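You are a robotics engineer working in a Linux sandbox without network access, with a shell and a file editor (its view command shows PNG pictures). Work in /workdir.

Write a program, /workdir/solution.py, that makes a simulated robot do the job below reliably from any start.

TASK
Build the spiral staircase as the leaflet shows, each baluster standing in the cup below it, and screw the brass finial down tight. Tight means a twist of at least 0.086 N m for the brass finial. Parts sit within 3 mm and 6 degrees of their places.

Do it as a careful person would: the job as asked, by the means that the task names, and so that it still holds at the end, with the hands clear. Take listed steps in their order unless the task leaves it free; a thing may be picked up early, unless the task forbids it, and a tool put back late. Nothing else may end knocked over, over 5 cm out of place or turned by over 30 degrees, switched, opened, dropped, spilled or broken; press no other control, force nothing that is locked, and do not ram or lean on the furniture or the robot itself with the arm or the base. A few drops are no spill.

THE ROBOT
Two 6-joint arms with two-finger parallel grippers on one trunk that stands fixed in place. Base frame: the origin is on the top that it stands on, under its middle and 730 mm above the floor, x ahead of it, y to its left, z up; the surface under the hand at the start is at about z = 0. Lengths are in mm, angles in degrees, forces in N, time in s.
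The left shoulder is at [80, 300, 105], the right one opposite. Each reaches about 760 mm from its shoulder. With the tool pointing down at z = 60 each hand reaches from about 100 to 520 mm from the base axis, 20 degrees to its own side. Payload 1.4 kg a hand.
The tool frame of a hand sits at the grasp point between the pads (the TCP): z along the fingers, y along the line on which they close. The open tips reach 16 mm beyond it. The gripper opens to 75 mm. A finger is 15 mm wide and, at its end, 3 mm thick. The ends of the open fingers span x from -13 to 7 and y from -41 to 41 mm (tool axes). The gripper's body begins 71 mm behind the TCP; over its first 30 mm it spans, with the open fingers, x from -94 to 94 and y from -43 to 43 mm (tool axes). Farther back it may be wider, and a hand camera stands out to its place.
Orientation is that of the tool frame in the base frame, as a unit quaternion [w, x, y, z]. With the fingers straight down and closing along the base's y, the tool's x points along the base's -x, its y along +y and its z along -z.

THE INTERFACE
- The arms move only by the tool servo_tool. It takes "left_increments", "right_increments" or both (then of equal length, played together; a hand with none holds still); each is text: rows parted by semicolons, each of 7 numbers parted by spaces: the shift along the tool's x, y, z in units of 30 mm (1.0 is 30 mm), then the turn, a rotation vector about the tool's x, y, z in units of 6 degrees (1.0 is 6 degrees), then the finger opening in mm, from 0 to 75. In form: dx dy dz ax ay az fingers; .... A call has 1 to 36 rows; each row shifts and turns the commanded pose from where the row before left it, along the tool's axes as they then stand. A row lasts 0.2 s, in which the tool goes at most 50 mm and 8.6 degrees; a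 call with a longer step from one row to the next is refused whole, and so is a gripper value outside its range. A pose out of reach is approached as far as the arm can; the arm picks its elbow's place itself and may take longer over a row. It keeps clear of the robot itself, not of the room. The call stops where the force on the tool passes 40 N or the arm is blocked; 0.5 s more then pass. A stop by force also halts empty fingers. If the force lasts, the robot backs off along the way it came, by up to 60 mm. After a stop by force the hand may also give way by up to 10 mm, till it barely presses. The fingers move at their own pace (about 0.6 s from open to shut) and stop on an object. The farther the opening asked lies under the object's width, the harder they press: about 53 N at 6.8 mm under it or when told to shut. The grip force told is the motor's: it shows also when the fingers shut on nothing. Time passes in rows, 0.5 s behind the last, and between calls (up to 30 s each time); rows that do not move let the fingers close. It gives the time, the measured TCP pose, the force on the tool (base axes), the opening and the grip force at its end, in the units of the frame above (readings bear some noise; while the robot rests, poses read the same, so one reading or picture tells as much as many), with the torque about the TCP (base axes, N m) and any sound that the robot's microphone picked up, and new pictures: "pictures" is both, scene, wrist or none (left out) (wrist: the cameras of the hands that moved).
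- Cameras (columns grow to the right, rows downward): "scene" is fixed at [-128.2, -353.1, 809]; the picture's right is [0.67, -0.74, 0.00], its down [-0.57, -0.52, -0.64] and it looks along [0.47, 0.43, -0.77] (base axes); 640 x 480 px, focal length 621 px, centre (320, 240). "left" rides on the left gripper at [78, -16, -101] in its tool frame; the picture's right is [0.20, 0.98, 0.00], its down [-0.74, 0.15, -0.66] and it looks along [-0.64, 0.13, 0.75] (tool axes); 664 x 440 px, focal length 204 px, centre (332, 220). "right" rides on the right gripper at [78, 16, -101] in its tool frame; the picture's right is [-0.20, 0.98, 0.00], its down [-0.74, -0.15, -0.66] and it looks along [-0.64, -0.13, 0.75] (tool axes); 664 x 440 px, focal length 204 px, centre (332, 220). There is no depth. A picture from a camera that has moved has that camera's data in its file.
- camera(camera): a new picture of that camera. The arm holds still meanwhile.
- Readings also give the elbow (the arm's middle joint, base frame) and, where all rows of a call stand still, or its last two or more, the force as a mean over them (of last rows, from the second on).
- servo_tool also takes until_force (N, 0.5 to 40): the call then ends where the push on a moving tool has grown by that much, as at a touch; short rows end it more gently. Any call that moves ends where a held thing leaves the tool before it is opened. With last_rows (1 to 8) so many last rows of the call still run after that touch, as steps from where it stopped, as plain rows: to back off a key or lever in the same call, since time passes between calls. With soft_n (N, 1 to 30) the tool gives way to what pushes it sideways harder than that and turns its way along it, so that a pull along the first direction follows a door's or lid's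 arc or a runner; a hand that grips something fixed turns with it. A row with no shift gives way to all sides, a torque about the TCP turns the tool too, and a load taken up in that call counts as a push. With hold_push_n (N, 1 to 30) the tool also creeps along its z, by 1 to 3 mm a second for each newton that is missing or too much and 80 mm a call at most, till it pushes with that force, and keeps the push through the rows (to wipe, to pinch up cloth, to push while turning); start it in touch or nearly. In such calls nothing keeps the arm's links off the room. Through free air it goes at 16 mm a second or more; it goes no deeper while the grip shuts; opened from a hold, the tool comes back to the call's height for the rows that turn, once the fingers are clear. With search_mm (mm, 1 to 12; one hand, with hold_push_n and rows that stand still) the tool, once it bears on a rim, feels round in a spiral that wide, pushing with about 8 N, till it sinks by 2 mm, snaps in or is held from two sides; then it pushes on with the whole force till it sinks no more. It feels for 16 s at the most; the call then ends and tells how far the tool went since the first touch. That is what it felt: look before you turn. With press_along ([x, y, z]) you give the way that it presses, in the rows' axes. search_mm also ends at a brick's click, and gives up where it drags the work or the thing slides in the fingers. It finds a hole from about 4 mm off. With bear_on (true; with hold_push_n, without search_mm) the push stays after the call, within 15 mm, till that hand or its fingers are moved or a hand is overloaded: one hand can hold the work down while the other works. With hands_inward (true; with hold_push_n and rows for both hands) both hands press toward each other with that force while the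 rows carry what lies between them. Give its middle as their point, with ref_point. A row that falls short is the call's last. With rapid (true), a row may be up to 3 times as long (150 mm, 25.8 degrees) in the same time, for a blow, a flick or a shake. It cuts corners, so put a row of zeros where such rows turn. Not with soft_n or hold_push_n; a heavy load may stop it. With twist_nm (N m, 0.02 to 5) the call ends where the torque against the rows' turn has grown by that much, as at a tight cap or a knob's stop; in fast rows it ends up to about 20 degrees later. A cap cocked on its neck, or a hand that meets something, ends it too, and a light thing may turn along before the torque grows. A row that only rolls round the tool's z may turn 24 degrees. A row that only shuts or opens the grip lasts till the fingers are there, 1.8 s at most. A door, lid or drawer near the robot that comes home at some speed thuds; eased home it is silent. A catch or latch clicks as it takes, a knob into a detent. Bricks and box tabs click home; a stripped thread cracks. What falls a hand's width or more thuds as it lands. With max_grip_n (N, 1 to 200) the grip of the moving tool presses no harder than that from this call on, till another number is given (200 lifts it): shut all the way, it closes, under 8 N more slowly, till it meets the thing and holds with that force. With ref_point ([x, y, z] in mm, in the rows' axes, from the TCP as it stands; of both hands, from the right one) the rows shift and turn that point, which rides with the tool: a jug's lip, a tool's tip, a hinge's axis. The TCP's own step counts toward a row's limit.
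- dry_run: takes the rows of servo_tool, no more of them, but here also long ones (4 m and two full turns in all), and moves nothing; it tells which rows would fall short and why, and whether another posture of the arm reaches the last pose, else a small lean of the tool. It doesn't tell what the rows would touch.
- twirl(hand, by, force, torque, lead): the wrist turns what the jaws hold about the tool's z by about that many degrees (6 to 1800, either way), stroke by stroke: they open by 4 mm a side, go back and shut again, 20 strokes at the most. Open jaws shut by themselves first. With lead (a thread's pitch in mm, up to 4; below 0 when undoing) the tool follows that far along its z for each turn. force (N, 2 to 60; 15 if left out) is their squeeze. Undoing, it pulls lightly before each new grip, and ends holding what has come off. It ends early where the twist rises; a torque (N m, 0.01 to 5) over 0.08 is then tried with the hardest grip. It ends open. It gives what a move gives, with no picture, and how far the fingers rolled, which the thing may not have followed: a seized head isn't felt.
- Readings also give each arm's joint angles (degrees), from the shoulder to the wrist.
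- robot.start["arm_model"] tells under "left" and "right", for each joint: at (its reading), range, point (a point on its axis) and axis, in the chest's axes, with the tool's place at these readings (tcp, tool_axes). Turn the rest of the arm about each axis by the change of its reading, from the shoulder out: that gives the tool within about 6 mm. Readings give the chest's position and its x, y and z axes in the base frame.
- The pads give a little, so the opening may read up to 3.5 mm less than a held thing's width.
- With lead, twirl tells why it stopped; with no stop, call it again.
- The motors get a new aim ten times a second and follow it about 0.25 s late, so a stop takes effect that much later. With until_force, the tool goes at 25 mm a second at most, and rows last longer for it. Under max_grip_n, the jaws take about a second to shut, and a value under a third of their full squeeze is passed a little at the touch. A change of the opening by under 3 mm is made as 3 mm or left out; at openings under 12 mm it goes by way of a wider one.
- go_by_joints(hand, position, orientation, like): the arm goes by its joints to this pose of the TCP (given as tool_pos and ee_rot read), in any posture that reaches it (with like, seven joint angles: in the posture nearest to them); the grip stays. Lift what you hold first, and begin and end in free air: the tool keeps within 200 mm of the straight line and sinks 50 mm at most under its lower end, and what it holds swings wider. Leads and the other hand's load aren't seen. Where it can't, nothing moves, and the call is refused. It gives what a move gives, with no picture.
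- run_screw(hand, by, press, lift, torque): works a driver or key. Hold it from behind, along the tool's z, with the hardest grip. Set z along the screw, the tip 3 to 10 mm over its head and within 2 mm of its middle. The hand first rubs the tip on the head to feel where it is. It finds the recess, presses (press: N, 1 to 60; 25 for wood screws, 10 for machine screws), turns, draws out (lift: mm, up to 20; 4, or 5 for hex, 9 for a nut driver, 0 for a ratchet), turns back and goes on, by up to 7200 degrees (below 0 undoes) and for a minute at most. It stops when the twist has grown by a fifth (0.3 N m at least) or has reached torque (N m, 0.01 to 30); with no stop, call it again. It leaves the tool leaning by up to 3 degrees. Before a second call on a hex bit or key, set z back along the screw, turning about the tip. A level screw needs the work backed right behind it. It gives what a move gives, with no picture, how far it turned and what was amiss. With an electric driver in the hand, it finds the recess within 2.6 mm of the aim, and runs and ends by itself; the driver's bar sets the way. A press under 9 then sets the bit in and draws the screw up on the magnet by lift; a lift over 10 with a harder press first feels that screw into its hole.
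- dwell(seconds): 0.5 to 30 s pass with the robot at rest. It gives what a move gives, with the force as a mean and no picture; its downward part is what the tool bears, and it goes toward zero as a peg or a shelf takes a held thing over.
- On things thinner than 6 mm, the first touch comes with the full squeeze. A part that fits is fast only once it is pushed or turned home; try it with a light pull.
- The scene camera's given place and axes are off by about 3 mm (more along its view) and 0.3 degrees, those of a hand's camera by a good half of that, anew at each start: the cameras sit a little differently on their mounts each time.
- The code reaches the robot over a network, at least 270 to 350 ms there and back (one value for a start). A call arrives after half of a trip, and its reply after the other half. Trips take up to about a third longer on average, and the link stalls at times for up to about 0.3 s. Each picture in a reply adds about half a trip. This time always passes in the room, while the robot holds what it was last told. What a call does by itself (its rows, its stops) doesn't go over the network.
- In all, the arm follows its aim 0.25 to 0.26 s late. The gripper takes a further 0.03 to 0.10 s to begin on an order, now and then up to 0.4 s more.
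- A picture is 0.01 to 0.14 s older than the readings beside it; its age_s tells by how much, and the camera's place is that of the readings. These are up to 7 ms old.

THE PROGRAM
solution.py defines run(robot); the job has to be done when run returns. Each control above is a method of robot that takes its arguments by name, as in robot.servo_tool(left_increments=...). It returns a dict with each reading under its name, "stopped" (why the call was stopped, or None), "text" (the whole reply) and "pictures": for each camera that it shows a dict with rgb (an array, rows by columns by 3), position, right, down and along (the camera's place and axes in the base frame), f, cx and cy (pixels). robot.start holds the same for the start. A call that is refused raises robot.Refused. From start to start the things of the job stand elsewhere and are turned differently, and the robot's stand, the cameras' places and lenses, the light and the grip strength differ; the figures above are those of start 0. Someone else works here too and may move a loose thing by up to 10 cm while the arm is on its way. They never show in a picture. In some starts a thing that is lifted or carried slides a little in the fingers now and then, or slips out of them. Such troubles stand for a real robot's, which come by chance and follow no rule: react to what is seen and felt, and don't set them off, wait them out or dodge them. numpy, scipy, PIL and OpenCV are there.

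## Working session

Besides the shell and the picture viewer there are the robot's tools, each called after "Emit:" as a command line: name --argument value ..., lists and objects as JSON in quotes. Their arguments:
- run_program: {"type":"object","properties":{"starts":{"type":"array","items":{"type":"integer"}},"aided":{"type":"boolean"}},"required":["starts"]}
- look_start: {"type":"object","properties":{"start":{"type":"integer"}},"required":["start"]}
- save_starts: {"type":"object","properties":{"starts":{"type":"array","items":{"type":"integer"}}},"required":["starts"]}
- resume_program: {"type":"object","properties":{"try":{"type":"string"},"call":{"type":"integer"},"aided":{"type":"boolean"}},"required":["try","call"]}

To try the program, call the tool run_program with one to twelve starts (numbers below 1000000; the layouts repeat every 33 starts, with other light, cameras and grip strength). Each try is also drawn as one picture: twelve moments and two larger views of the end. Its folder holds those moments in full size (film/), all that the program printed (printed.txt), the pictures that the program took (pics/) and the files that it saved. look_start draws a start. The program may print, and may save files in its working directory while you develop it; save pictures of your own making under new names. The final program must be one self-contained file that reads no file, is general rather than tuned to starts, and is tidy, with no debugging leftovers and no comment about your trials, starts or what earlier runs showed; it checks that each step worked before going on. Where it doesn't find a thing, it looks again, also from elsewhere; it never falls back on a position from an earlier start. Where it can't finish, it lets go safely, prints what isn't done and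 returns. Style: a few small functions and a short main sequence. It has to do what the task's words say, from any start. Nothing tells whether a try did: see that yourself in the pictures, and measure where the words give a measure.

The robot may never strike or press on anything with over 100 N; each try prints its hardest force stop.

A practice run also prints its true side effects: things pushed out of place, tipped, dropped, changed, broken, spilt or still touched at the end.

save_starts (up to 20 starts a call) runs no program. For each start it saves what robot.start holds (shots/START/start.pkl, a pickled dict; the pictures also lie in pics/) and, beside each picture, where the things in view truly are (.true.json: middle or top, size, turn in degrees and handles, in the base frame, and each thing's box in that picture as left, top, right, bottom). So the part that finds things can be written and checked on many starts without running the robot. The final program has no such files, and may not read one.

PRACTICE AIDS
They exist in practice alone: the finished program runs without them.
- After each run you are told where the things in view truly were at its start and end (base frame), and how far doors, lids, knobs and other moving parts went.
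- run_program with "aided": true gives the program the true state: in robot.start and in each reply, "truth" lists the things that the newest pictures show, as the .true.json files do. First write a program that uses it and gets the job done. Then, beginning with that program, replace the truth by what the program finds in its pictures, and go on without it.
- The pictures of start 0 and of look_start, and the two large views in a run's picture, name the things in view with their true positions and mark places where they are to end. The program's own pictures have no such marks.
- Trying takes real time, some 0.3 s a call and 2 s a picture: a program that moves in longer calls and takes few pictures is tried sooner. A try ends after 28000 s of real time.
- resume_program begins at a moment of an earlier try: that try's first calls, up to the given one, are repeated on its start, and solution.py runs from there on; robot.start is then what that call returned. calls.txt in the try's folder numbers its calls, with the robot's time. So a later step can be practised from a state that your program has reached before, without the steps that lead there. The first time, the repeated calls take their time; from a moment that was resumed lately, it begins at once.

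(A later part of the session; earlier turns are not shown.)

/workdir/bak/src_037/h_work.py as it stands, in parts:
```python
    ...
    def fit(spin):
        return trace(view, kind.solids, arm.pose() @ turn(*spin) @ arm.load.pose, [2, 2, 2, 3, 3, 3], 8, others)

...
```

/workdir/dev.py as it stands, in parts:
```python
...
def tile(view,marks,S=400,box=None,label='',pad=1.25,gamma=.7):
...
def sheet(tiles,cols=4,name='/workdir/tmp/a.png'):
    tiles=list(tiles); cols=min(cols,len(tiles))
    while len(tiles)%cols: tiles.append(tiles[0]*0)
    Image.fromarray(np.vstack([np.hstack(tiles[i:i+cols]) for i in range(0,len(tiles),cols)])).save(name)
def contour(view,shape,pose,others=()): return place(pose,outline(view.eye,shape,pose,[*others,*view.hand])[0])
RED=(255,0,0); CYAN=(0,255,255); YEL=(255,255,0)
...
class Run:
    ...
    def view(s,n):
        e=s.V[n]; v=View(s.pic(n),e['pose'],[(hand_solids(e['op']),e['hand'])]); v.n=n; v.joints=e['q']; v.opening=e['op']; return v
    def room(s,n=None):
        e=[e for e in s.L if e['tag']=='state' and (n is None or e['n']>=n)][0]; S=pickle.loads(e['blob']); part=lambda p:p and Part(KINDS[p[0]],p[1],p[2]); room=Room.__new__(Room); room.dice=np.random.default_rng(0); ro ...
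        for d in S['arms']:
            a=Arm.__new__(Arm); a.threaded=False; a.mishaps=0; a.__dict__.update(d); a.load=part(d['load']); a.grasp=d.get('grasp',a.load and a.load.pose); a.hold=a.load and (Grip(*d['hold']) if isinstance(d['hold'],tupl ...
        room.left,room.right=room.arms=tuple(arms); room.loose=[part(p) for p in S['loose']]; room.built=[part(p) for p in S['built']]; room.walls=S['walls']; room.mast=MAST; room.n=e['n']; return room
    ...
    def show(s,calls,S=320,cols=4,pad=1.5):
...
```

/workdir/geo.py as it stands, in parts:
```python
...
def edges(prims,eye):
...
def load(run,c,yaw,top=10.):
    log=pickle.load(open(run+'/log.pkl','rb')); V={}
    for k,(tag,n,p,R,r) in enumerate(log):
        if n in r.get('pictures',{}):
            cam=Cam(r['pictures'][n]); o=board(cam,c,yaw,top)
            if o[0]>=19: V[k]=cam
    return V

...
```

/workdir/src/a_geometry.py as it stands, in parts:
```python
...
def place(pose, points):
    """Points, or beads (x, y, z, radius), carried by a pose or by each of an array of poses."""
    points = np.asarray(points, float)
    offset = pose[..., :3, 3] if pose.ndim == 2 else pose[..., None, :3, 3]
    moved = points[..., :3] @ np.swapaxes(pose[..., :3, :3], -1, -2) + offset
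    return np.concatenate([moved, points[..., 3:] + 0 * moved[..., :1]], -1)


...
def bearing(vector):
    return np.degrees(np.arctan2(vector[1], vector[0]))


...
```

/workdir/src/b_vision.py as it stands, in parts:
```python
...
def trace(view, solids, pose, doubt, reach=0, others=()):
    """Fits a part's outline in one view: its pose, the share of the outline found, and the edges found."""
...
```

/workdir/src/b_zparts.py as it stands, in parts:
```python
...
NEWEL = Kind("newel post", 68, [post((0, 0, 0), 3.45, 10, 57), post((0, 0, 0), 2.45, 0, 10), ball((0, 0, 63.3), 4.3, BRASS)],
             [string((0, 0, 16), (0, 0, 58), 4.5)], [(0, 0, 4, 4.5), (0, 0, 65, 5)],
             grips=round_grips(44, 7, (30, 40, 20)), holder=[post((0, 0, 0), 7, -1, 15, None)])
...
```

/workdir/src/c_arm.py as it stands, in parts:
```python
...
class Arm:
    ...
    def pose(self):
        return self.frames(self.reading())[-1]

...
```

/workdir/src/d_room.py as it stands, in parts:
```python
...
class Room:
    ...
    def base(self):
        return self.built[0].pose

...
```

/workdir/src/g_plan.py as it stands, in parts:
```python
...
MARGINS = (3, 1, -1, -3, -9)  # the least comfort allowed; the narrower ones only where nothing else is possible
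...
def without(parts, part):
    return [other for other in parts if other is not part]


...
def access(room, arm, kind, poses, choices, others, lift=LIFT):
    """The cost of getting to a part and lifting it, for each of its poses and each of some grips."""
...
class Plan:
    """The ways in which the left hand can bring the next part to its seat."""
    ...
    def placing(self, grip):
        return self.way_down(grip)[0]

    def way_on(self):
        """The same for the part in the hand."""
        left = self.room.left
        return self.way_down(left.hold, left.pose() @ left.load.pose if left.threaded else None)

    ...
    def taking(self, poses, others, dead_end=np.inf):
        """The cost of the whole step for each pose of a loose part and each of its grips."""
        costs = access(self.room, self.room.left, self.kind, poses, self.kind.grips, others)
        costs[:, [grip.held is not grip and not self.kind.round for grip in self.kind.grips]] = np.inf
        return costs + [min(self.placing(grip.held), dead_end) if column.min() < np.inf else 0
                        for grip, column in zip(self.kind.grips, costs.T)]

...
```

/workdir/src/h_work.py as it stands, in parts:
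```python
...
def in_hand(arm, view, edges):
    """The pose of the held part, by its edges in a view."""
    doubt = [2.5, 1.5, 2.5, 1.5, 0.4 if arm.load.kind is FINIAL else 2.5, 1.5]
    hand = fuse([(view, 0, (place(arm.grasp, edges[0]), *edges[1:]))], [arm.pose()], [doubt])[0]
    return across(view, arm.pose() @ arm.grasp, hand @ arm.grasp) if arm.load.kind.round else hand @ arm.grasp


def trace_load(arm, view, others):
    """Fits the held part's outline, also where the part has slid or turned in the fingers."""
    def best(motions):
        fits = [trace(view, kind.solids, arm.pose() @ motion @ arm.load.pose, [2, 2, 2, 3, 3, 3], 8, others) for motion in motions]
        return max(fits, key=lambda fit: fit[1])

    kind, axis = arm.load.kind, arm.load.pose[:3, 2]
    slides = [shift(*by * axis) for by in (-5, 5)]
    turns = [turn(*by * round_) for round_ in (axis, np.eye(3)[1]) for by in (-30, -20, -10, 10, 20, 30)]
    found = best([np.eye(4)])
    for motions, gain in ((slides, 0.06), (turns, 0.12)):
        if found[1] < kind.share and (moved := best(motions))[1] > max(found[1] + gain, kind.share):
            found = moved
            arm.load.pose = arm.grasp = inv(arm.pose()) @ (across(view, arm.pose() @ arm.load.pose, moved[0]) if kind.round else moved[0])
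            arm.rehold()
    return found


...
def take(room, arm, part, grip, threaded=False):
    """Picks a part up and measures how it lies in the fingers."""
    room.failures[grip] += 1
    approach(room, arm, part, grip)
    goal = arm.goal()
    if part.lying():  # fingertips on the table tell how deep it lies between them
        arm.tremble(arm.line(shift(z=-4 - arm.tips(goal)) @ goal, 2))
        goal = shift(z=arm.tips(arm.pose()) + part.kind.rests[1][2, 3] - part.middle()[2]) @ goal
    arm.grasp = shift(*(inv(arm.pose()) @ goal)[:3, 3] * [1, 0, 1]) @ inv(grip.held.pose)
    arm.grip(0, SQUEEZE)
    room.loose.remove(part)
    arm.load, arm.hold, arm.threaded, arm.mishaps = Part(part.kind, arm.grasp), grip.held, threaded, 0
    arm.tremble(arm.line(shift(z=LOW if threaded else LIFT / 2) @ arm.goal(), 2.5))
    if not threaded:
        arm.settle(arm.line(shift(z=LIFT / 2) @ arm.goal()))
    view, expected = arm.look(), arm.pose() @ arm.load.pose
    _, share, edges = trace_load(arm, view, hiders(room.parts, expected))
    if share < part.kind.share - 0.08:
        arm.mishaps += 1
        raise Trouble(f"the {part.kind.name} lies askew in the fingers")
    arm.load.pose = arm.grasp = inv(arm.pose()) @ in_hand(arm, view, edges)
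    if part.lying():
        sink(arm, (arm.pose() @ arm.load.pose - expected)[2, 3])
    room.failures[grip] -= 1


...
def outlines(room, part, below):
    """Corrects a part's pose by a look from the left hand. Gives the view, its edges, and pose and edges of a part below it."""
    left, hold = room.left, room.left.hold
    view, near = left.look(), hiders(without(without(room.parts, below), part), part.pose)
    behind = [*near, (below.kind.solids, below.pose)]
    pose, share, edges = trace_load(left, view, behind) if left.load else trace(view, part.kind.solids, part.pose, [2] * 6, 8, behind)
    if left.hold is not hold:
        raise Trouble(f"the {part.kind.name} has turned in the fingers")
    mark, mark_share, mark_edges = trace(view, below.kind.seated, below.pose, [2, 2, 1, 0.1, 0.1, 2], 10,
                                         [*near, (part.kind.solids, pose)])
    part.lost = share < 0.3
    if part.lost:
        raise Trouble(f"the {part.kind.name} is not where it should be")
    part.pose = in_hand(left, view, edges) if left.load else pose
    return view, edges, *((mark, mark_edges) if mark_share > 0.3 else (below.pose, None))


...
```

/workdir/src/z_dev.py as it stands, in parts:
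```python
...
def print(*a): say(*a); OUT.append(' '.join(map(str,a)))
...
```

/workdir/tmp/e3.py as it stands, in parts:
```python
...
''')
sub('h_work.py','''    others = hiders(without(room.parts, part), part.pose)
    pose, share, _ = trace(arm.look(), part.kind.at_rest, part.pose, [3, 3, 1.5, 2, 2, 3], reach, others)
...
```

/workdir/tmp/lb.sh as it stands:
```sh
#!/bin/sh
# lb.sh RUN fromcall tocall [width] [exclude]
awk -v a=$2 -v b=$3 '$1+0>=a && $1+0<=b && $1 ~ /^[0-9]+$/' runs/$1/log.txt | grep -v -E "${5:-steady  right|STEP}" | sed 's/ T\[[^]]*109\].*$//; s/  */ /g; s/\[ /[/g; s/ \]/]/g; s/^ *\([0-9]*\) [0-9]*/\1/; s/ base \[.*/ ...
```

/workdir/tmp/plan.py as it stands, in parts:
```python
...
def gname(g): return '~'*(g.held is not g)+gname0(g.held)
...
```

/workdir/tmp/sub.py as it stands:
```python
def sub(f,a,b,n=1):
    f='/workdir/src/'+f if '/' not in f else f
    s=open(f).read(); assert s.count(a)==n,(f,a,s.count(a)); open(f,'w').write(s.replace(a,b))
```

```bash
cd /workdir && grep -E "STEP|Trouble|restage|put_down|set_aside|take|took|thread|Not done|search|relocate" runs/044_start58/log.txt | cut -c1-150 | head -90; grep Trouble runs/044_start*/log.txt | cut -c1-150
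```

```text
 152   465 STEP 1 newel post cpu 74 mem 220
 152   465 take  left newel@[242. 267.   3.] ~0/20 False
 165   498    took hand[2.  0.6 1.9][ 0.5 -2.2  0.1] w6.8 Ln0.76
 165   498 STEP 1 newel post cpu 74 mem 262
 165   498 thread   160.0
 184   558 Trouble: the newel post is not where it should be.
 187   566 STEP 1 newel post cpu 76 mem 262
 187   566 relocate 
 191   578 thread   160.0
 209   637 Trouble: the newel post is not where it should be.
 212   644 STEP 1 newel post cpu 78 mem 262
 212   644 relocate 
 216   657 thread   260.0
 242   741 Trouble: the newel post has turned in the fingers.
 245   748 STEP 1 newel post cpu 81 mem 263
 245   748 relocate 
 249   762 thread   165.0
 266   812 Trouble: the newel post has turned in the fingers.
 269   820 STEP 1 newel post cpu 84 mem 263
 269   820 relocate 
 277   844 set_aside  left
 277   844 Trouble: there is no place for the newel post.
 280   854 STEP 1 newel post cpu 89 mem 263
 280   854 relocate 
 284   865 set_aside  left
 284   865 put_down  left [267.3 185.7   2.1]
 292   893 STEP 1 newel post cpu 90 mem 263
 295   906 restage  left newel@[269. 193.   4.] b0/90 [ 95.2 532.7   4.3]
 295   906 take  left newel@[269. 193.   4.] b0/90
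 311   958    took hand[ 4.7  0.5 -1.7][0.2 1.3 0.1] w6.8 Ln0.98
 311   958 put_down  left [ 95.2 532.7   4.3]
 319   984 STEP 1 newel post cpu 97 mem 263
 321   992 restage  left newel@[ 93. 531.   4.] b0/90 [ 95.2 532.7   4.3]
 321   992 take  left newel@[ 93. 531.   4.] b0/90
 338  1045    took hand[4.6 0.3 1.5][0.2 0.5 0. ] w6.8 Ln1.00
 338  1045 put_down  left [ 95.2 532.7   4.3]
 346  1069 STEP 1 newel post cpu 104 mem 263
 348  1077 restage  left newel@[ 94. 533.   4.] b0/90 [ 95.2 532.7   4.3]
 348  1077 take  left newel@[ 94. 533.   4.] b0/90
 364  1126    took hand[4.6 0.2 0.6][-0.   0.5  0. ] w6.8 Ln1.00
 364  1126 put_down  left [ 95.2 532.7   4.3]
 371  1146 STEP 1 newel post cpu 110 mem 263
 373  1154 restage  left newel@[ 93. 533.   4.] b0/90 [ 95.2 532.7   4.3]
 373  1154 take  left newel@[ 93. 533.   4.] b0/90
 389  1203    took hand[4.7 0.3 0.8][0.1 0.5 0. ] w6.8 Ln1.00
 389  1203 put_down  left [ 95.2 532.7   4.3]
 396  1223 STEP 1 newel post cpu 115 mem 263
 398  1231 restage  left newel@[ 95. 533.   4.] b0/90 [ 95.2 532.7   4.3]
 398  1231 take  left newel@[ 95. 533.   4.] b0/90
 414  1281    took hand[4.5 0.2 1. ][0.1 0.5 0. ] w6.8 Ln1.00
 414  1281 put_down  left [ 95.2 532.7   4.3]
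 421  1301 STEP 1 newel post cpu 122 mem 263
 423  1309 restage  left newel@[ 93. 532.   4.] b0/90 [ 95.2 532.7   4.3]
 423  1309 take  left newel@[ 93. 532.   4.] b0/90
 439  1358    took hand[4.5 0.3 0.8][0.1 0.5 0. ] w6.5 Ln0.97
 439  1358 put_down  left [ 95.2 532.7   4.3]
 446  1378 STEP 1 newel post cpu 128 mem 263
 448  1386 restage  left newel@[ 93. 530.   4.] b0/90 [ 95.2 532.7   4.3]
 448  1386 take  left newel@[ 93. 530.   4.] b0/90
 464  1436    took hand[4.6 0.3 0.8][0.1 0.5 0. ] w6.5 Ln1.00
 464  1436 put_down  left [ 95.2 532.7   4.3]
 472  1460 STEP 1 newel post cpu 135 mem 263
 474  1467 restage  left newel@[ 95. 536.   4.] b0/90 [ 95.2 532.7   4.3]
 474  1467 take  left newel@[ 95. 536.   4.] b0/90
 490  1517    took hand[4.7 0.2 0.9][0.  0.5 0. ] w6.8 Ln1.00
 490  1517 put_down  left [ 95.2 532.7   4.3]
 497  1538 STEP 1 newel post cpu 141 mem 263
 499  1545 restage  left newel@[ 94. 532.   4.] b0/90 [ 95.2 532.7   4.3]
 499  1545 take  left newel@[ 94. 532.   4.] b0/90
 515  1594    took hand[4.6 0.2 0.5][0.1 0.5 0. ] w6.8 Ln1.00
 515  1594 put_down  left [ 95.2 532.7   4.3]
 522  1614 STEP 1 newel post cpu 147 mem 263
 524  1622 restage  left newel@[ 94. 532.   4.] b0/90 [ 95.2 532.7   4.3]
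 524  1622 take  left newel@[ 94. 532.   4.] b0/90
 540  1671    took hand[4.6 0.3 0.4][0.1 0.6 0. ] w6.8 Ln1.00
 540  1671 put_down  left [ 95.2 532.7   4.3]
 548  1695 STEP 1 newel post cpu 153 mem 263
 550  1703 restage  left newel@[ 94. 532.   4.] b0/90 [ 95.2 532.7   4.3]
 550  1703 take  left newel@[ 94. 532.   4.] b0/90
 566  1752    took hand[4.6 0.3 0.5][0.1 0.5 0. ] w6.8 Ln1.00
 566  1752 put_down  left [ 95.2 532.7   4.3]
 573  1772 Not done: part 1, a newel post, and those after it are not in place.
runs/044_start38/log.txt: 318   892 Trouble: the left arm was stopped: stopped in row 7 (left hand): the held thing left the tool; the commanded pose 
runs/044_start38/log.txt: 765  2174 Trouble: the finial has slipped from the left hand.
runs/044_start40/log.txt: 419  1173 Trouble: the left arm was stopped: stopped in row 11 (left hand): the held thing left the tool; the commanded pose
runs/044_start40/log.txt: 832  2333 Trouble: the finial lies the other way round.
runs/044_start40/log.txt: 856  2394 Trouble: the finial lies the other way round.
runs/044_start40/log.txt: 888  2483 Trouble: the finial lies the other way round.
runs/044_start40/log.txt: 924  2583 Trouble: the finial lies the other way round.
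runs/044_start42/log.txt: 556  1593 Trouble: the tread lies askew in the fingers.
runs/044_start47/log.txt: 286   804 Trouble: the tread sticks on the pole.
runs/044_start53/log.txt: 478  1303 Trouble: the tread is not where it was.
runs/044_start54/log.txt: 427  1199 Trouble: the tread is not where it was.
runs/044_start54/log.txt: 599  1716 Trouble: the tread sticks on the pole.
runs/044_start54/log.txt: 658  1868 Trouble: the base is nowhere to be seen.
runs/044_start54/log.txt: 727  2054 Trouble: the tread has turned in the fingers.
runs/044_start54/log.txt: 777  2172 Trouble: the left arm cannot reach a pose.
runs/044_start54/log.txt:1133  3142 Trouble: the left arm was stopped: stopped in row 8 (left hand): the held thing left the tool; the commanded pose 
runs/044_start54/log.txt:1193  3306 Trouble: the finial lies the other way round.
runs/044_start54/log.txt:1226  3394 Trouble: the left arm was stopped: stopped in row 1 (left hand): the force on the tool passed its limit at 41 N (t
runs/044_start54/log.txt:1384  3860 Trouble: the finial does not go on.
runs/044_start54/log.txt:1475  4128 Trouble: the finial does not go on.
runs/044_start54/log.txt:1519  4251 Trouble: the base is nowhere to be seen.
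runs/044_start57/log.txt: 690  1942 Trouble: the finial lies the other way round.
runs/044_start58/log.txt: 184   558 Trouble: the newel post is not where it should be.
runs/044_start58/log.txt: 209   637 Trouble: the newel post is not where it should be.
runs/044_start58/log.txt: 242   741 Trouble: the newel post has turned in the fingers.
runs/044_start58/log.txt: 266   812 Trouble: the newel post has turned in the fingers.
runs/044_start58/log.txt: 277   844 Trouble: there is no place for the newel post.
```

```bash
cd /workdir && sh tmp/lb.sh 044_start35 100 130 170; echo; sh tmp/lb.sh 044_start58 150 295 170 | head -70
```

```text
107 found; missing []
107 walls [750 478 478 -96 -76 54 247]
107 left [0 -0 -0 1 1 4] [4 -0 -1] [-0 0 0]
107 right [-0 0 0 2 -1 -2] [10 -3 -5] [-0 -1 -0]
107
107 landing [399 664 32] y122 T[397 666 33] y122 t11
107 tread [323 149 34] y-90 T[324 153 40] y-90 t17
107 tread [364 265 41] y-90 T[362 268 42] y-90 t0
107 tread [182 682 35] y-69 T[181 683 35] y-69 t17
107 tread [97 488 33] y105 T[97 486 35] y105 t17
107 tread [455 264 41] y-90 T[454 268 42] y-90 t0
107 tread [606 173 33] y31 T[603 175 35] y31 t17
107 sleeve [241 419 31] y10 T[242 420 33] y-90 t0
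107 newel [242 369 36] y8 T[242 370 39] y-90 t0
107 finial [204 580 7] y162 T[203 581 9] y21 t93
107 tread [223 254 37] y-122 T[222 257 38] y-122 t12
107 take left newel@[242 370 3] ~0/40 False
111 refit True newel [241 369 37] y8 T[242 370 39] y-90 t0 lag[-0 0 -1] Lt0.18 Lt0.25 Lt0.20 Ln1.00
113 refit True newel [242 370 38] y8 T[242 370 39] y-90 t0 lag[0 -0 -0] Ln1.00
118 took hand[0 0 1][0 -0 0] w6 Ln0.00 Ln0.80 Ln0.81 Ln0.89
118 set_aside left
118 put_down left [93 80 4]
126 refit True newel [126 73 4] y173 T[128 74 4] y-97 t90 lag[-0 1 -1] Ln0.98
128 restage left newel@[92 77 4] b0/90 [136 116 4]
128 take left newel@[92 77 4] b0/90

152 walls [646 493 493 0 20 150 116]
152 left [-0 0 0 -1 0 -1] [-3 -3 -1] [0 -0 -0]
152 right [-0 0 -0 -0 -1 1] [-2 -7 -4] [-0 -0 -0]
152
152 landing [457 515 34] y-121 T[456 517 33] y-121 t11
152 tread [156 147 34] y-162 T[155 149 35] y-163 t17
152 tread [363 166 40] y-90 T[362 168 42] y-90 t0
152 tread [150 384 33] y-162 T[149 386 35] y-162 t17
152 tread [455 166 40] y-90 T[454 168 42] y-90 t0
152 tread [272 66 39] y-90 T[270 71 42] y-90 t0
152 tread [533 15 34] y101 T[530 18 35] y101 t17
152 sleeve [243 319 34] y-0 T[242 320 33] y-90 t0
152 newel [241 268 36] y10 T[242 270 39] y-90 t0
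152 finial [338 76 12] y147 T[340 76 14] y-4 t93
152 take left newel@[242 267 3] ~0/20 False
156 refit True newel [241 267 36] y10 T[242 270 39] y-90 t0 lag[-1 -0 -0] Lt0.13 Lt0.22 Lt0.00 Ln0.83
158 refit True newel [243 268 37] y9 T[242 270 39] y-90 t0 lag[-0 0 -0] Ln0.78
160 refit True newel [243 269 37] y8 T[242 270 39] y-90 t0 lag[-1 0 -1] Ln0.86
165 took hand[2 0 1][0 -2 0] w6 Ln0.76
165 thread 160.0
170 touch_down 160.0
171 sight [-1 1 22] a160 hand[2 0 2][0 -3 0] w6 lag[1 -0 1] Ln1.00 Lb0.93
175 sight [-3 17 0] a160 hand[2 0 2][0 -4 0] w6 lag[0 -1 8] Ln1.00 Lb0.96
178 sight [0 0 23] a159 hand[2 0 2][0 -4 0] w6 lag[-0 -0 1] Ln1.00 Lb0.97
180 sight [-1 1 14] a159 hand[2 0 1][0 -4 0] w6 lag[0 -0 -0] Ln1.00 Lb1.00
182 sight [0 0 13] a160 hand[2 0 1][0 -4 0] w6 lag[-0 -0 -0] Ln1.00 Lb1.00
184 Trouble: the newel post is not where it should be.
184 steady left
187 relocate 
191 thread 160.0
195 touch_down 160.0
196 sight [2 0 21] a160 hand[2 0 1][0 -4 0] w6 lag[-1 -0 0] Ln0.44 Lb0.97 Ln1.00 Lb1.00
199 sight [12 10 -0] a160 hand[2 0 2][0 -4 0] w6 lag[-0 -0 4] Ln1.00 Lb0.98
204 sight [-0 -0 21] a160 hand[2 0 2][0 -5 0] w6 lag[0 1 0] Ln1.00 Lb1.00
207 sight [0 -0 15] a160 hand[2 0 2][0 -5 0] w6 lag[-0 -0 0] Ln1.00 Lb1.00
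209 Trouble: the newel post is not where it should be.
209 steady left
212 relocate 
216 thread 260.0
222 touch_down 260.0
223 sight [0 -0 21] a-99 hand[0 0 0][0 0 0] w6 lag[-0 -0 0] Ln0.50 Lb0.95 Ln0.89 Lb0.82
226 sight [-15 5 -0] a259 hand[0 0 0][-0 0 -0] w6 lag[-1 -0 4] Ln1.00 Lb0.96
229 sight [0 0 19] a259 hand[-0 0 0][0 0 0] w6 lag[-0 -0 -1] Ln0.94 Lb0.80
233 sight [1 -0 14] a-99 hand[-0 -0 0][-0 0 0] w6 lag[-1 0 -0] Ln1.00 Lb0.75
237 sight [0 -0 14] a259 hand[-0 -0 0][-0 0 0] w6 lag[-0 0 0] Ln0.93 Lb0.80
242 Trouble: the newel post has turned in the fingers.
242 steady left
245 relocate 
249 thread 165.0
253 touch_down 165.0
254 sight [-3 0 25] a165 hand[4 0 4][-0 -3 0] w6 lag[-0 0 -0] Ln0.62 Ln0.40 Ln1.00 Lb0.89
257 sight [-4 16 0] a165 hand[4 0 4][-0 -4 0] w6 lag[-0 -0 4] Ln1.00 Lb1.00
260 sight [2 0 19] a165 hand[3 -0 3][-0 -5 0] w6 lag[-1 -0 -0] Ln1.00 Lb0.95
262 sight [0 1 14] a164 hand[3 -0 3][-0 -5 0] w6 lag[-0 -0 -0] Ln1.00 Lb0.95
264 sight [0 -0 15] a165 hand[3 -0 3][-0 -5 0] w6 lag[0 0 0] Ln1.00 Lb1.00
266 Trouble: the newel post has turned in the fingers.
266 steady left
269 relocate 
277 set_aside left
277 Trouble: there is no place for the newel post.
277 steady left
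280 relocate 
284 set_aside left
284 put_down left [267 185 2]
292 refit True newel [250 164 4] y-179 T[250 162 9] y146 t90 lag[1 -0 0] Ln0.00 Ln0.00 Ln1.00 Ln0.84
295 restage left newel@[269 193 4] b0/90 [95 532 4]
295 take left newel@[269 193 4] b0/90
```

```bash
cd /workdir && export OMP_NUM_THREADS=1 && cat > tmp/s57.py <<'EOF'
import sys; A=sys.argv[1:]; sys.argv=sys.argv[:1]
exec(open('tmp/plan.py').read())
R=Run(A[0]); room=R.room(int(A[1])); kind=NEWEL
print('base',room.base[:3,3],bearing(room.base[:3,0]),'walls',[np.array(w).round(1).tolist() for w in room.walls[:2]])
left=room.left
for room.margin in MARGINS:
    plan=Plan(room,kind,room.parts)
    print('margin',room.margin,'placing',[(gname(g),round(plan.placing(g))) for g in plan.grips if plan.placing(g)<np.inf])
    if left.load: print('  hold',gname(left.hold),plan.way_on()[0])
    for p in room.loose:
        if p.kind is kind:
            c=access(room,left,kind,[p.pose],kind.grips,without(room.parts,p))[0]
            print('  access',[(gname(g),round(x)) for g,x in zip(kind.grips,c) if x<np.inf][:20])
            print('  taking',plan.taking([p.pose],without(room.parts,p)).min())
EOF
python tmp/s57.py 044_start35 107 | cut -c1-330; python tmp/s57.py 044_start35 118 | cut -c1-330;  python tmp/s57.py 044_start35 176 | cut -c1-330
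```

```text
base [360.07 418.59  14.  ] -82.88842718930984 walls [[[0.0, -1.0, 0.0, 750.0]], [[-0.9, 0.0, 0.4, 478.1], [0.0, -1.0, 0.0, 247.0], [0.0, 0.0, 1.0, -275.0]]]
margin 3 placing [('0/40', 0), ('0/20', 29), ('b0/60', 22)]
  access [('~0/30', 1), ('~0/30', 10), ('~0/30', 0), ('~0/30', 0), ('~0/30', 14), ('~0/30', 0), ('~0/30', 5), ('~0/40', 16), ('~0/40', 0), ('~0/40', 18), ('~0/40', 0), ('~0/40', 7), ('~0/20', 0), ('~0/20', 0), ('~0/20', 0), ('~0/20', 0), ('~0/20', 6), ('~0/20', 13), ('~0/20', 1), ('~0/20', 2)]
  taking 0.3351817567711838
margin 1 placing [('0/30', 31), ('0/40', 0), ('0/20', 29), ('b0/60', 22)]
  access [('~0/30', 1), ('~0/30', 10), ('~0/30', 0), ('~0/30', 0), ('~0/30', 14), ('~0/30', 0), ('~0/30', 5), ('~0/40', 16), ('~0/40', 0), ('~0/40', 18), ('~0/40', 0), ('~0/40', 7), ('~0/20', 0), ('~0/20', 0), ('~0/20', 0), ('~0/20', 0), ('~0/20', 6), ('~0/20', 13), ('~0/20', 1), ('~0/20', 2)]
  taking 0.3351817567711838
margin -1 placing [('0/30', 31), ('0/40', 0), ('0/20', 29), ('b0/60', 22)]
  access [('~0/30', 1), ('~0/30', 10), ('~0/30', 0), ('~0/30', 0), ('~0/30', 14), ('~0/30', 0), ('~0/30', 5), ('~0/40', 16), ('~0/40', 0), ('~0/40', 18), ('~0/40', 0), ('~0/40', 7), ('~0/20', 0), ('~0/20', 0), ('~0/20', 0), ('~0/20', 0), ('~0/20', 6), ('~0/20', 13), ('~0/20', 1), ('~0/20', 2)]
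  taking 0.3351817567711838
margin -3 placing [('0/30', 31), ('0/40', 0), ('0/20', 29), ('b0/60', 22)]
  access [('~0/30', 1), ('~0/30', 10), ('~0/30', 0), ('~0/30', 0), ('~0/30', 14), ('~0/30', 0), ('~0/30', 5), ('~0/40', 16), ('~0/40', 0), ('~0/40', 18), ('~0/40', 0), ('~0/40', 7), ('~0/20', 0), ('~0/20', 0), ('~0/20', 0), ('~0/20', 0), ('~0/20', 6), ('~0/20', 13), ('~0/20', 1), ('~0/20', 2)]
  taking 0.3351817567711838
margin -9 placing [('0/30', 31), ('0/40', 0), ('0/20', 29), ('b0/60', 22)]
  access [('~0/30', 1), ('~0/30', 10), ('~0/30', 0), ('~0/30', 0), ('~0/30', 14), ('~0/30', 0), ('~0/30', 5), ('~0/40', 16), ('~0/40', 0), ('~0/40', 18), ('~0/40', 0), ('~0/40', 7), ('~0/20', 0), ('~0/20', 0), ('~0/20', 0), ('~0/20', 0), ('~0/20', 6), ('~0/20', 13), ('~0/20', 1), ('~0/20', 2)]
  taking 0.3351817567711838
base [360.07 418.59  14.  ] -82.88842718930984 walls [[[0.0, -1.0, 0.0, 750.0]], [[-0.9, 0.0, 0.4, 478.1], [0.0, -1.0, 0.0, 247.0], [0.0, 0.0, 1.0, -275.0]]]
margin 3 placing [('0/40', 0), ('0/20', 29), ('b0/60', 22)]
  hold 0/67 inf
margin 1 placing [('0/30', 31), ('0/40', 0), ('0/20', 29), ('b0/60', 22)]
  hold 0/67 inf
margin -1 placing [('0/30', 31), ('0/40', 0), ('0/20', 29), ('b0/60', 22)]
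  hold 0/67 inf
margin -3 placing [('0/30', 31), ('0/40', 0), ('0/20', 29), ('b0/60', 22)]
  hold 0/67 inf
margin -9 placing [('0/30', 31), ('0/40', 0), ('0/20', 29), ('b0/60', 22)]
  hold 0/67 inf
base [360.07 418.59  14.  ] -82.88842718930984 walls [[[0.0, -1.0, 0.0, 750.0]], [[-0.9, 0.0, 0.4, 478.1], [0.0, -1.0, 0.0, 247.0], [0.0, 0.0, 1.0, -275.0]]]
margin 3 placing [('0/40', 0), ('0/20', 29), ('b0/60', 22)]
  access [('b0/90', 29), ('~b0/90', 79)]
  taking inf
margin 1 placing [('0/30', 31), ('0/40', 0), ('0/20', 29), ('b0/60', 22)]
  access [('b0/60', 52), ('b0/75', 45), ('b0/90', 29), ('b0/105', 48), ('~b0/90', 79), ('~b0/105', 98), ('~b-180/-120', 112), ('~b-180/-105', 105)]
  taking 73.69656386373619
margin -1 placing [('0/30', 31), ('0/40', 0), ('0/20', 29), ('b0/60', 22)]
  access [('b0/60', 52), ('b0/75', 45), ('b0/90', 29), ('b0/105', 48), ('b0/120', 59), ('~b0/90', 79), ('~b0/105', 98), ('~b0/120', 109), ('~b-180/-120', 112), ('~b-180/-105', 105)]
  taking 73.69656386373619
margin -3 placing [('0/30', 31), ('0/40', 0), ('0/20', 29), ('b0/60', 22)]
  access [('b0/60', 52), ('b0/75', 45), ('b0/90', 29), ('b0/105', 48), ('b0/120', 59), ('~b0/75', 146), ('~b0/90', 79), ('~b0/105', 98), ('~b0/120', 109), ('~b-180/-120', 112), ('~b-180/-105', 105)]
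  taking 73.69656386373619
margin -9 placing [('0/30', 31), ('0/40', 0), ('0/20', 29), ('b0/60', 22)]
  access [('b0/60', 52), ('b0/75', 45), ('b0/90', 29), ('b0/105', 48), ('b0/120', 59), ('b0/135', 197), ('~b0/75', 146), ('~b0/90', 79), ('~b0/105', 98), ('~b0/120', 109), ('~b-180/-120', 112), ('~b-180/-105', 105)]
  taking 73.69656386373619
```

```bash
cd /workdir && export OMP_NUM_THREADS=1 && python - <<'EOF'
exec(open('dev.py').read())
R=Run('044_start58'); R.show([165,182,184,196,207,209,242,266],S=360,cols=4)
EOF
sed -n '/^ 182/,/^ 187/p' runs/044_start58/log.txt | cut -c1-200
```

```text
 182   551    sight [ 0.5  0.3 13.9] a160.0 hand[2.3 0.3 1.8][ 0.2 -4.4  0.1] w6.5 lag[-0.1 -0.2 -0.9] Ln1.00 Lb1.00 base [358.5 324.3] T[357 325 109] y180 t0
 184   558 Trouble: the newel post is not where it should be.
 184   558 steady  left
 186   564 steady  right
 187   566 STEP 1 newel post cpu 76 mem 262
```

View /workdir/tmp/a.png

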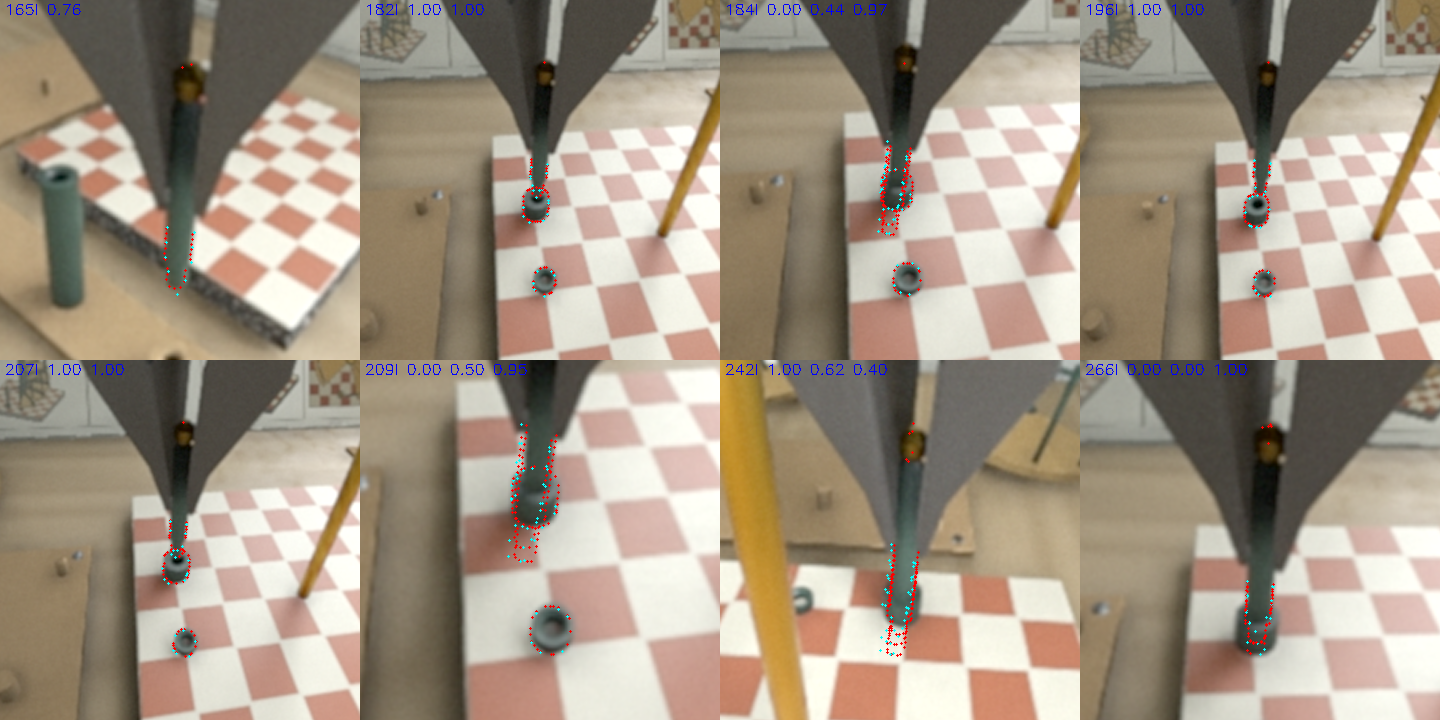

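```bash
cd /workdir && export OMP_NUM_THREADS=1 && python - <<'EOF'
exec(open('dev.py').read())
for run,calls in (('044_start58',(184,196,209,223,242,254,266)),('044_start35',(118,))):
    R=Run(run)
    for c in calls: print(run,c,' '.join('%s%.2f'%(e['kind'][0],e['share']) for e in R.T if e['n'][0]==c))
v=R.view((118,'left')); T=[e for e in R.T if e['n'][0]==118]; v.pose=T[0]['vpose']
b=max(T,key=lambda e:e['share'])
v2=R.view((113,'left'))
sheet([tile(v,[(contour(v,NEWEL.solids,T[0]['prior']),CYAN),(contour(v,NEWEL.solids,b['fit']),RED)],500,pad=4),tile(v,[(contour(v,NEWEL.solids,T[0]['prior']),None)],500,pad=4)],2)
print([t for t in R.V[(118,'left')]['truth'] if 'newel' in t['name']], place(T[0]['prior'],(0,0,34)))
EOF
```

```text
044_start58 184 n0.00 n0.00 n0.00 n0.00 n0.00 n0.00 n0.00 n0.00 n0.00 n0.00 n0.00 n0.00 n0.00 n0.00 n0.44 b0.97
044_start58 196 n1.00 b1.00
044_start58 209 n0.00 n0.00 n0.00 n0.00 n0.00 n0.00 n0.00 n0.00 n0.00 n0.00 n0.00 n0.00 n0.00 n0.00 n0.50 b0.95
044_start58 223 n0.89 b0.82
044_start58 242 n0.00 n0.00 n0.00 n0.00 n0.00 n0.00 n0.00 n0.00 n0.00 n0.00 n0.00 n0.00 n1.00 n0.62 n0.40
044_start58 254 n1.00 b0.89
044_start58 266 n0.00 n0.00 n1.00
044_start35 118 n0.00 n0.00 n0.00 n0.00 n0.00 n0.00 n0.00 n0.00 n0.00 n0.00 n0.00 n0.00 n0.80 n0.81 n0.89
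[{'name': 'newel post', 'centre': [242.0, 370.0, 83.0], 'size': [9.0, 9.0, 68.0], 'yaw': -89.0, 'tilt': 0, 'foot_top_z': [49.0, 117.0]}] [242.59 370.63  82.13]
```

View /workdir/tmp/a.png

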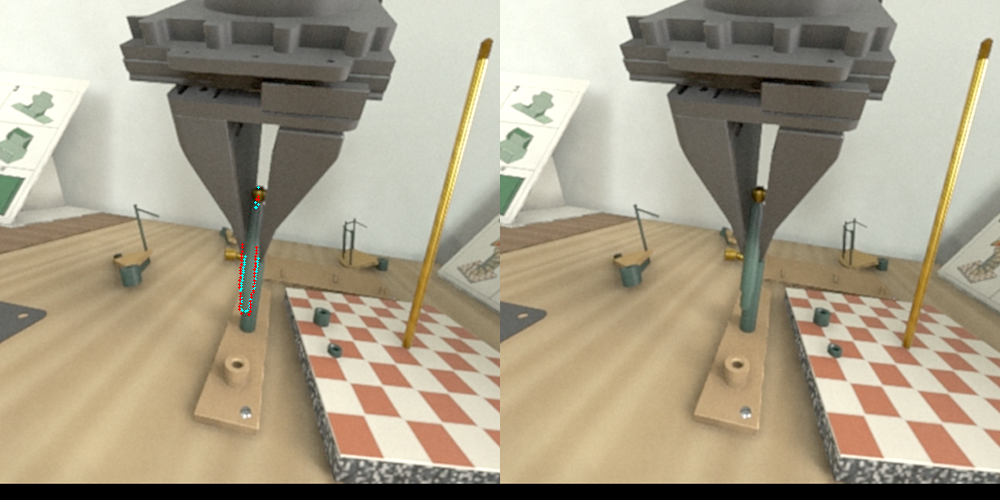

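```bash
cd /workdir && cat > tmp/e1.py <<'EOF'
exec(open('/workdir/tmp/sub.py').read())
sub('h_work.py','''    """The pose of the held part, by its edges in a view."""
''','''    """The pose of the held part, by its edges in a view if it shows any."""
    if not edges:
        return arm.pose() @ arm.load.pose
''')
sub('h_work.py','''    """Fits the held part's outline, also where the part has slid or turned in the fingers."""
    def best(motions):
        fits = [trace(view, kind.solids, arm.pose() @ motion @ arm.load.pose, [2, 2, 2, 3, 3, 3], 8, others) for motion in motions]
        return max(fits, key=lambda fit: fit[1])
''','''    """Fits the held part's outline, also where the part has slid or turned in the fingers. A hidden one gives no edges."""
    def best(motions):
        fits = [trace(view, kind.solids, arm.pose() @ motion @ arm.load.pose, [2, 2, 2, 3, 3, 3], 8, others) for motion in motions]
        return max(fits, key=lambda fit: fit[1])
''')
sub('h_work.py','''        if found[1] < kind.share and (moved := best(motions))[1] > max(found[1] + gain, kind.share):
''','''        if found[2] and found[1] < kind.share and (moved := best(motions))[1] > max(found[1] + gain, kind.share):
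''')
sub('h_work.py','''    if share < part.kind.share - 0.08:
''','''    if edges and share < part.kind.share - 0.08:
''')
sub('h_work.py','''    part.lost = share < 0.3
''','''    part.lost = share < 0.3 and bool(edges or not left.load)
''')
EOF
python tmp/e1.py; sh tmp/lb.sh 044_start40 815 960 150 | cut -c1-150 | head -80
```

```text
815 carries True
815 lower [392 107 150] ..
821 lags 1 -0 0 1 -2 way [[57.0, -110], [7.0, -110]]
821 set_home -110.0
822 sight [0 -0 6] a249 hand[-0 -0 -0][-0 -0 -0] w11 lag[-0 0 -0] Ls0.77 Ll0.84
826 accept True [0 -0 -1] [0 0 -110] sleeve [393 108 176] y-36 T[396 115 179] y-148 t0 Ls0.90 Ll0.92
828 restage left finial@[335 263 12] b-180/-90 [157 69 8]
828 take left finial@[335 263 12] b-180/-90
832 refit True finial [325 270 11] y-15 T[322 278 14] y153 t93 lag[-0 -0 -0] Lf0.55 Lf0.62
832 Trouble: the finial lies the other way round.
832 steady left
834 relocate 
848 take left finial@[309 275 10] b0/90 False
852 refit True finial [324 271 11] y-17 T[322 278 14] y153 t93 lag[0 0 -0] Lf0.65 Lf0.37
854 refit True finial [324 270 11] y-17 T[322 278 14] y153 t93 lag[-0 0 -1] Lf0.48 Lf0.66
856 refit True finial [321 270 11] y-23 T[322 278 14] y153 t93 lag[-1 1 -0] Lf0.43 Lf0.64
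856 Trouble: the finial lies the other way round.
856 steady left
858 relocate 
884 restage left finial@[337 263 12] b-180/-75 [155 -5 8]
884 take left finial@[337 263 12] b-180/-75
888 refit True finial [325 269 11] y-18 T[322 278 14] y153 t93 lag[-1 0 -1] Lf0.53 Lf0.75
888 Trouble: the finial lies the other way round.
888 steady left
890 relocate 
918 take left finial@[310 276 10] b0/75 False
922 refit True finial [320 272 11] y-16 T[322 278 14] y153 t93 lag[-1 0 -2] Lf0.50 Lf0.44
924 refit True finial [319 270 11] y-25 T[322 278 14] y153 t93 lag[-2 0 -1] Lf0.43 Lf0.63
924 Trouble: the finial lies the other way round.
924 steady left
926 relocate 
952 restage left finial@[334 262 12] b-180/-60 [157 -10 8]
952 take left finial@[334 262 12] b-180/-60
956 refit True finial [322 270 11] y-23 T[322 278 14] y153 t93 lag[-1 0 -1] Lf0.62 Lf0.60
958 refit True finial [323 269 11] y-24 T[322 278 14] y153 t93 lag[-0 0 -1] Lf0.56 Lf0.51
960 refit True finial [324 269 11] y-23 T[322 278 14] y153 t93 lag[0 1 -1] Lf0.58 Lf0.56
```

```bash
cd /workdir && sh tmp/lb.sh 044_start54 1110 1600 150 | cut -c1-140 | grep -v "^.... sight" | head -120
```

```text
1112 accept True [0 -0 0] [0 -0 -104] sleeve [397 122 179] y-41 T[392 123 179] y-154 t0 Ls0.98 Ll0.92
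1114 restage left finial@[182 179 8] b-180/-105 [155 -45 8]
1114 take left finial@[182 179 8] b-180/-105
1118 refit True finial [167 190 7] y-39 T[168 189 9] y124 t93 lag[-0 0 -0] Lf0.53 Lf0.47
1120 refit True finial [166 191 7] y-38 T[168 189 9] y124 t93 lag[0 -0 -1] Lf0.69 Lf0.59
1123 refit True finial [166 190 7] y-36 T[168 189 9] y124 t93 lag[0 -0 1] Lf0.78 Lf0.54
1131 took hand[1 -0 4][-0 0 0] w16 Lf0.77
1131 put_down left [155 -45 8]
1133 !! servo_tool stopped in row 8 (left hand): the held thing left the tool; the commanded pose is now the {}
1133 Trouble: the left arm was stopped: stopped in row 8 (left hand): the held thing left the tool; the commanded pose is now the measured o
1133 steady left
1137 relocate 
1167 search finial [195 111 51]
1185 found; missing []
1185 found; missing []
1185 take left finial@[189 136 11] b0/75 False
1189 refit True finial [184 124 11] y-27 T[187 124 9] y176 t93 lag[0 1 -1] Lf0.74 Lf0.59 Lf0.59 Lf0.57
1191 refit True finial [184 124 11] y-19 T[187 124 9] y176 t93 lag[-0 0 -1] Lf0.59 Lf0.42
1193 refit True finial [185 125 11] y-11 T[187 124 9] y176 t93 lag[0 0 -1] Lf0.38 Lf0.81
1193 Trouble: the finial lies the other way round.
1193 steady left
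1195 relocate 
1213 take left finial@[184 109 12] b0/60 False
1217 refit True finial [186 121 11] y-16 T[187 124 9] y176 t93 lag[-1 1 -3] Lf0.75 Lf0.36
1219 refit True finial [185 120 11] y-19 T[187 124 9] y176 t93 lag[-1 -0 0] Lf0.80 Lf0.36
1221 refit True finial [185 121 11] y-18 T[187 124 9] y176 t93 lag[0 0 0] Lf0.84 Lf0.42
1226 !! servo_tool stopped in row 1 (left hand): the force on the tool passed its limit at 41 N (the readings {}
1226 Trouble: the left arm was stopped: stopped in row 1 (left hand): the force on the tool passed its limit at 41 N (the readings are from 
1226 steady left
1230 relocate 
1259 search finial [185 120 11]
1277 found; missing []
1277 found; missing []
1277 take left finial@[186 138 11] b0/90 False
1281 refit True finial [181 122 11] y5 T[185 124 9] y177 t93 lag[0 1 -2] Lf0.87 Lf0.62 Lf0.65 Lf0.57
1283 refit True finial [183 122 11] y-10 T[185 124 9] y177 t93 lag[-2 0 -1] Lf0.63 Lf0.69
1285 refit True finial [183 121 11] y-29 T[185 124 9] y177 t93 lag[0 1 -1] Lf0.54 Lf0.71
1293 took hand[0 1 -0][2 0 0] w16 Lf0.82
1293 thread -80.0
1384 Trouble: the finial does not go on.
1384 steady left
1387 relocate 
1391 thread -100.0
1475 Trouble: the finial does not go on.
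1475 steady left
1478 relocate 
1519 Trouble: the base is nowhere to be seen.
1519 steady left
1522 relocate 
1552 set_aside left
1552 put_down left [178 53 8]
1559 refit True finial [169 43 8] y53 T[171 44 9] y152 t93 lag[-0 0 -1] Lf0.45 Lf0.75
1559 take left finial@[162 28 8] b0/75 False
1564 refit True finial [168 40 8] y66 T[171 44 9] y152 t93 lag[0 0 -1] Lf0.72 Lf0.52
1566 refit True finial [168 41 8] y65 T[171 44 9] y152 t93 lag[-0 1 -2] Lf0.74 Lf0.46
1569 refit True finial [167 42 7] y-121 T[171 44 9] y152 t93 lag[0 0 -0] Lf0.86 Lf0.40
1577 took hand[2 -0 -2][-0 0 -0] w16 Lf0.78
1577 thread -150.0
1595 carries True
1598 accept True [0 -0 6] [3 0 -153] finial [397 122 230] y-62 T[392 123 229] y50 t0 Lf0.77 Ls0.94
1598 tighten 
```

```bash
cd /workdir && export OMP_NUM_THREADS=1 && sed -n '/^1293/,/^1384/p' runs/044_start54/log.txt | cut -c1-135 | head -50; python - <<'EOF'
exec(open('dev.py').read())
R=Run('044_start54'); C=[n[0] for n in R.V if 1285<=n[0]<=1345]; print(C)
for c in C[:12]: print(c,[(t['centre'],t['tilt']) for t in R.V[(c,'left')]['truth'] if 'finial' in t['name']])
R.show(C[:12],S=330,cols=4,pad=1.3)
EOF
```

```text
1293  3580    took hand[ 0.3  1.6 -0.5][2.  0.1 0.2] w16.4 Lf0.82
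1293  3580 STEP 11 finial cpu 186 mem 258
1293  3580 thread   -80.0
1300  3602    sight [ 1.1 -1.8 20.8] a-79.8 hand[ 0.2  1.9 -0.5][3.3 0.3 0.3] w16.4 lag[ 0.4 -0.1 -0.3] Lf0.85 Ls0.62 base [392.2 123.6
1304  3613    sight [ 0.2 -1.5 15.7] a-79.9 hand[ 0.3  1.8 -0.6][2.8 0.3 0.3] w16.4 lag[ 0.5  0.  -1.5] Lf0.69 Ls0.64 base [392.2 123.6
1306  3620    sight [ 0.4 -2.1 15.5] a-80.0 hand[ 0.2  1.9 -0.5][2.9 0.3 0.3] w16.4 lag[ 1.3  0.4 10.8] Lf0.84 Ls0.72 base [392.2 123.6
1309  3630    sight [ 0.6 -1.6 17.6] a-80.2 hand[ 0.3  1.9 -0.6][3.  0.3 0.3] w16.4 lag[ 0.7  0.1 -2.2] Lf0.82 Ls0.84 base [392.2 123.6
1313  3641    sight [ 1.5 -4.4 15.5] a-80.0 hand[ 0.3  1.9 -0.6][3.  0.3 0.4] w16.4 lag[ 1.3  0.2 -0.9] Lf0.69 Ls0.54 base [392.2 123.6
1316  3648    sight [ 0.5 -2.7 16.3] a-80.0 hand[ 0.2  2.  -0.5][3.1 0.3 0.4] w16.4 lag[ 0.1 -0.4 -1. ] Lf0.78 Ls0.55 base [392.2 123.6
1318  3656    sight [-1.2 -2.7 15.5] a-80.3 hand[ 0.1  2.1 -0.4][3.9 0.3 0.5] w16.4 lag[ 1.3 -2.3  9.4] Lf0.88 Ls0.49 base [392.2 123.6
1321  3664    sight [ 1.  -3.  19.6] a-79.9 hand[ 0.3  1.8 -0.6][2.9 0.3 0.4] w16.4 lag[ 0.3 -0.2 -0.3] Lf0.81 Ls0.60 base [392.2 123.6
1325  3676    sight [-0.6  1.9 16.6] a-80.1 hand[ 0.1  1.6 -0.3][2.8 0.3 0.4] w16.4 lag[-0.7  0.3 -1.2] Lf0.71 Ls0.85 base [392.2 123.6
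1327  3683    sight [-2.4  1.3 14.8] a-80.0 hand[ 0.3  1.9 -0.5][3.2 0.3 0.4] w16.4 lag[-0.6 -1.6 10.6] Lf0.83 Ls0.75 base [392.2 123.6
1330  3692    sight [-0.2  0.7 20. ] a-80.0 hand[ 0.2  2.  -0.5][3.5 0.3 0.5] w16.4 lag[ 0.4 -0.5  0.3] Lf0.82 Ls0.70 base [392.2 123.6
1334  3703    sight [ 1.  -4.4 17.3] a-80.1 hand[ 0.2  1.9 -0.5][3.4 0.3 0.4] w16.4 lag[-0.9 -0.8  1.1] Lf0.75 Ls0.50 base [392.2 123.6
1336  3710    sight [ 0.3 -5.2 14.2] a-80.1 hand[ 0.2  1.9 -0.5][3.3 0.3 0.4] w16.4 lag[ 1.3 -1.6  8.8] Lf0.82 Ls0.63 base [392.2 123.6
1339  3719    sight [ 1.1 -4.5 21.9] a-80.2 hand[ 0.3  1.8 -0.5][2.9 0.3 0.3] w16.4 lag[ 0.2 -0.2  1.2] Lf0.73 Ls0.70 base [392.2 123.6
1343  3730    sight [ 0.   2.9 15.3] a-79.9 hand[ 0.4  1.9 -0.7][2.9 0.3 0.4] w16.4 lag[-0.2  0.8 -1.6] Lf0.68 Ls0.85 base [392.2 123.6
1347  3741    sight [-5.1  2.6 15.8] a-80.5 hand[ 0.6 -1.3 -0.3][-0.5  0.2 -0. ] w16.4 lag[-0.5 -1.  -1.7] Lf0.78 Ls0.67 base [392.2 12
1352  3759    sight [ 1.6  3.7 15.3] a-79.2 hand[ 0.3  1.7 -0.6][2.5 0.3 0.3] w16.4 lag[-0.2  0.8 10.7] Lf0.79 Ls0.78 base [392.2 123.6
1355  3768    sight [ 2.2  3.8 20.3] a-79.9 hand[ 0.3  1.5 -0.5][2.3 0.3 0.3] w16.4 lag[-0.   0.6  0.3] Lf0.69 Ls0.76 base [392.2 123.6
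1359  3779    sight [ 0.7 -8.8 17.8] a-80.2 hand[ 0.4 -0.5 -0.1][0.2 0.2 0.1] w16.4 lag[0.5 0.4 1.8] Lf0.79 Ls0.47 base [392.2 123.6] T
1363  3791    sight [ 5.4 -4.5 18.2] a-79.8 hand[ 0.2  1.6 -0.4][2.4 0.3 0.3] w16.4 lag[-0.4  0.9  0. ] Lf0.73 Ls0.57 base [392.2 123.6
1368  3808    sight [ 3.4 -8.6 11.8] a-79.5 hand[ 0.2  1.8 -0.5][2.8 0.3 0.4] w16.4 lag[1.1 0.3 8.6] Lf0.72 Ls0.45 base [392.2 123.6] T
1371  3817    sight [ 3.2 -5.9 19.4] a-79.7 hand[ 0.3  2.1 -0.7][3.2 0.3 0.4] w16.4 lag[-0.6  0.4 -0.6] Lf0.76 Ls0.81 base [392.2 123.6
1373  3822    sight [-4.7  5.1 17.2] a-80.4 hand[ 0.5 -0.5 -0.3][0.1 0.2 0. ] w16.4 lag[-1.  -0.2 -0.2] Lf0.75 Ls0.78 base [392.2 123.6
1377  3833    sight [-0.5  5.6 16.9] a-79.9 hand[ 0.1  1.4 -0.2][2.4 0.3 0.3] w16.4 lag[-0.4 -1.3  0.5] Lf0.62 Ls0.64 base [392.2 123.6
1382  3851    sight [-1.   4.2 13.6] a-79.6 hand[ 0.3  1.8 -0.6][2.7 0.3 0.3] w16.4 lag[0.3 0.3 9.7] Lf0.70 Ls0.67 base [392.2 123.6] T
1384  3860 Trouble: the finial does not go on.
[1285, 1293, 1300, 1304, 1306, 1309, 1313, 1316, 1318, 1321, 1325, 1327, 1330, 1334, 1336, 1339, 1343]
1285 [([185.0, 124.0, 9.0], 93)]
1293 [([185.0, 124.0, 39.0], 93)]
1300 [([393.0, 122.0, 240.0], 178)]
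1304 [([393.0, 121.0, 235.0], 177)]
1306 [([393.0, 122.0, 235.0], 175)]
1309 [([393.0, 122.0, 237.0], 177)]
1313 [([395.0, 122.0, 235.0], 177)]
1316 [([394.0, 121.0, 236.0], 177)]
1318 [([395.0, 119.0, 234.0], 174)]
1321 [([394.0, 122.0, 239.0], 177)]
1325 [([390.0, 121.0, 236.0], 177)]
1327 [([390.0, 119.0, 234.0], 174)]
```

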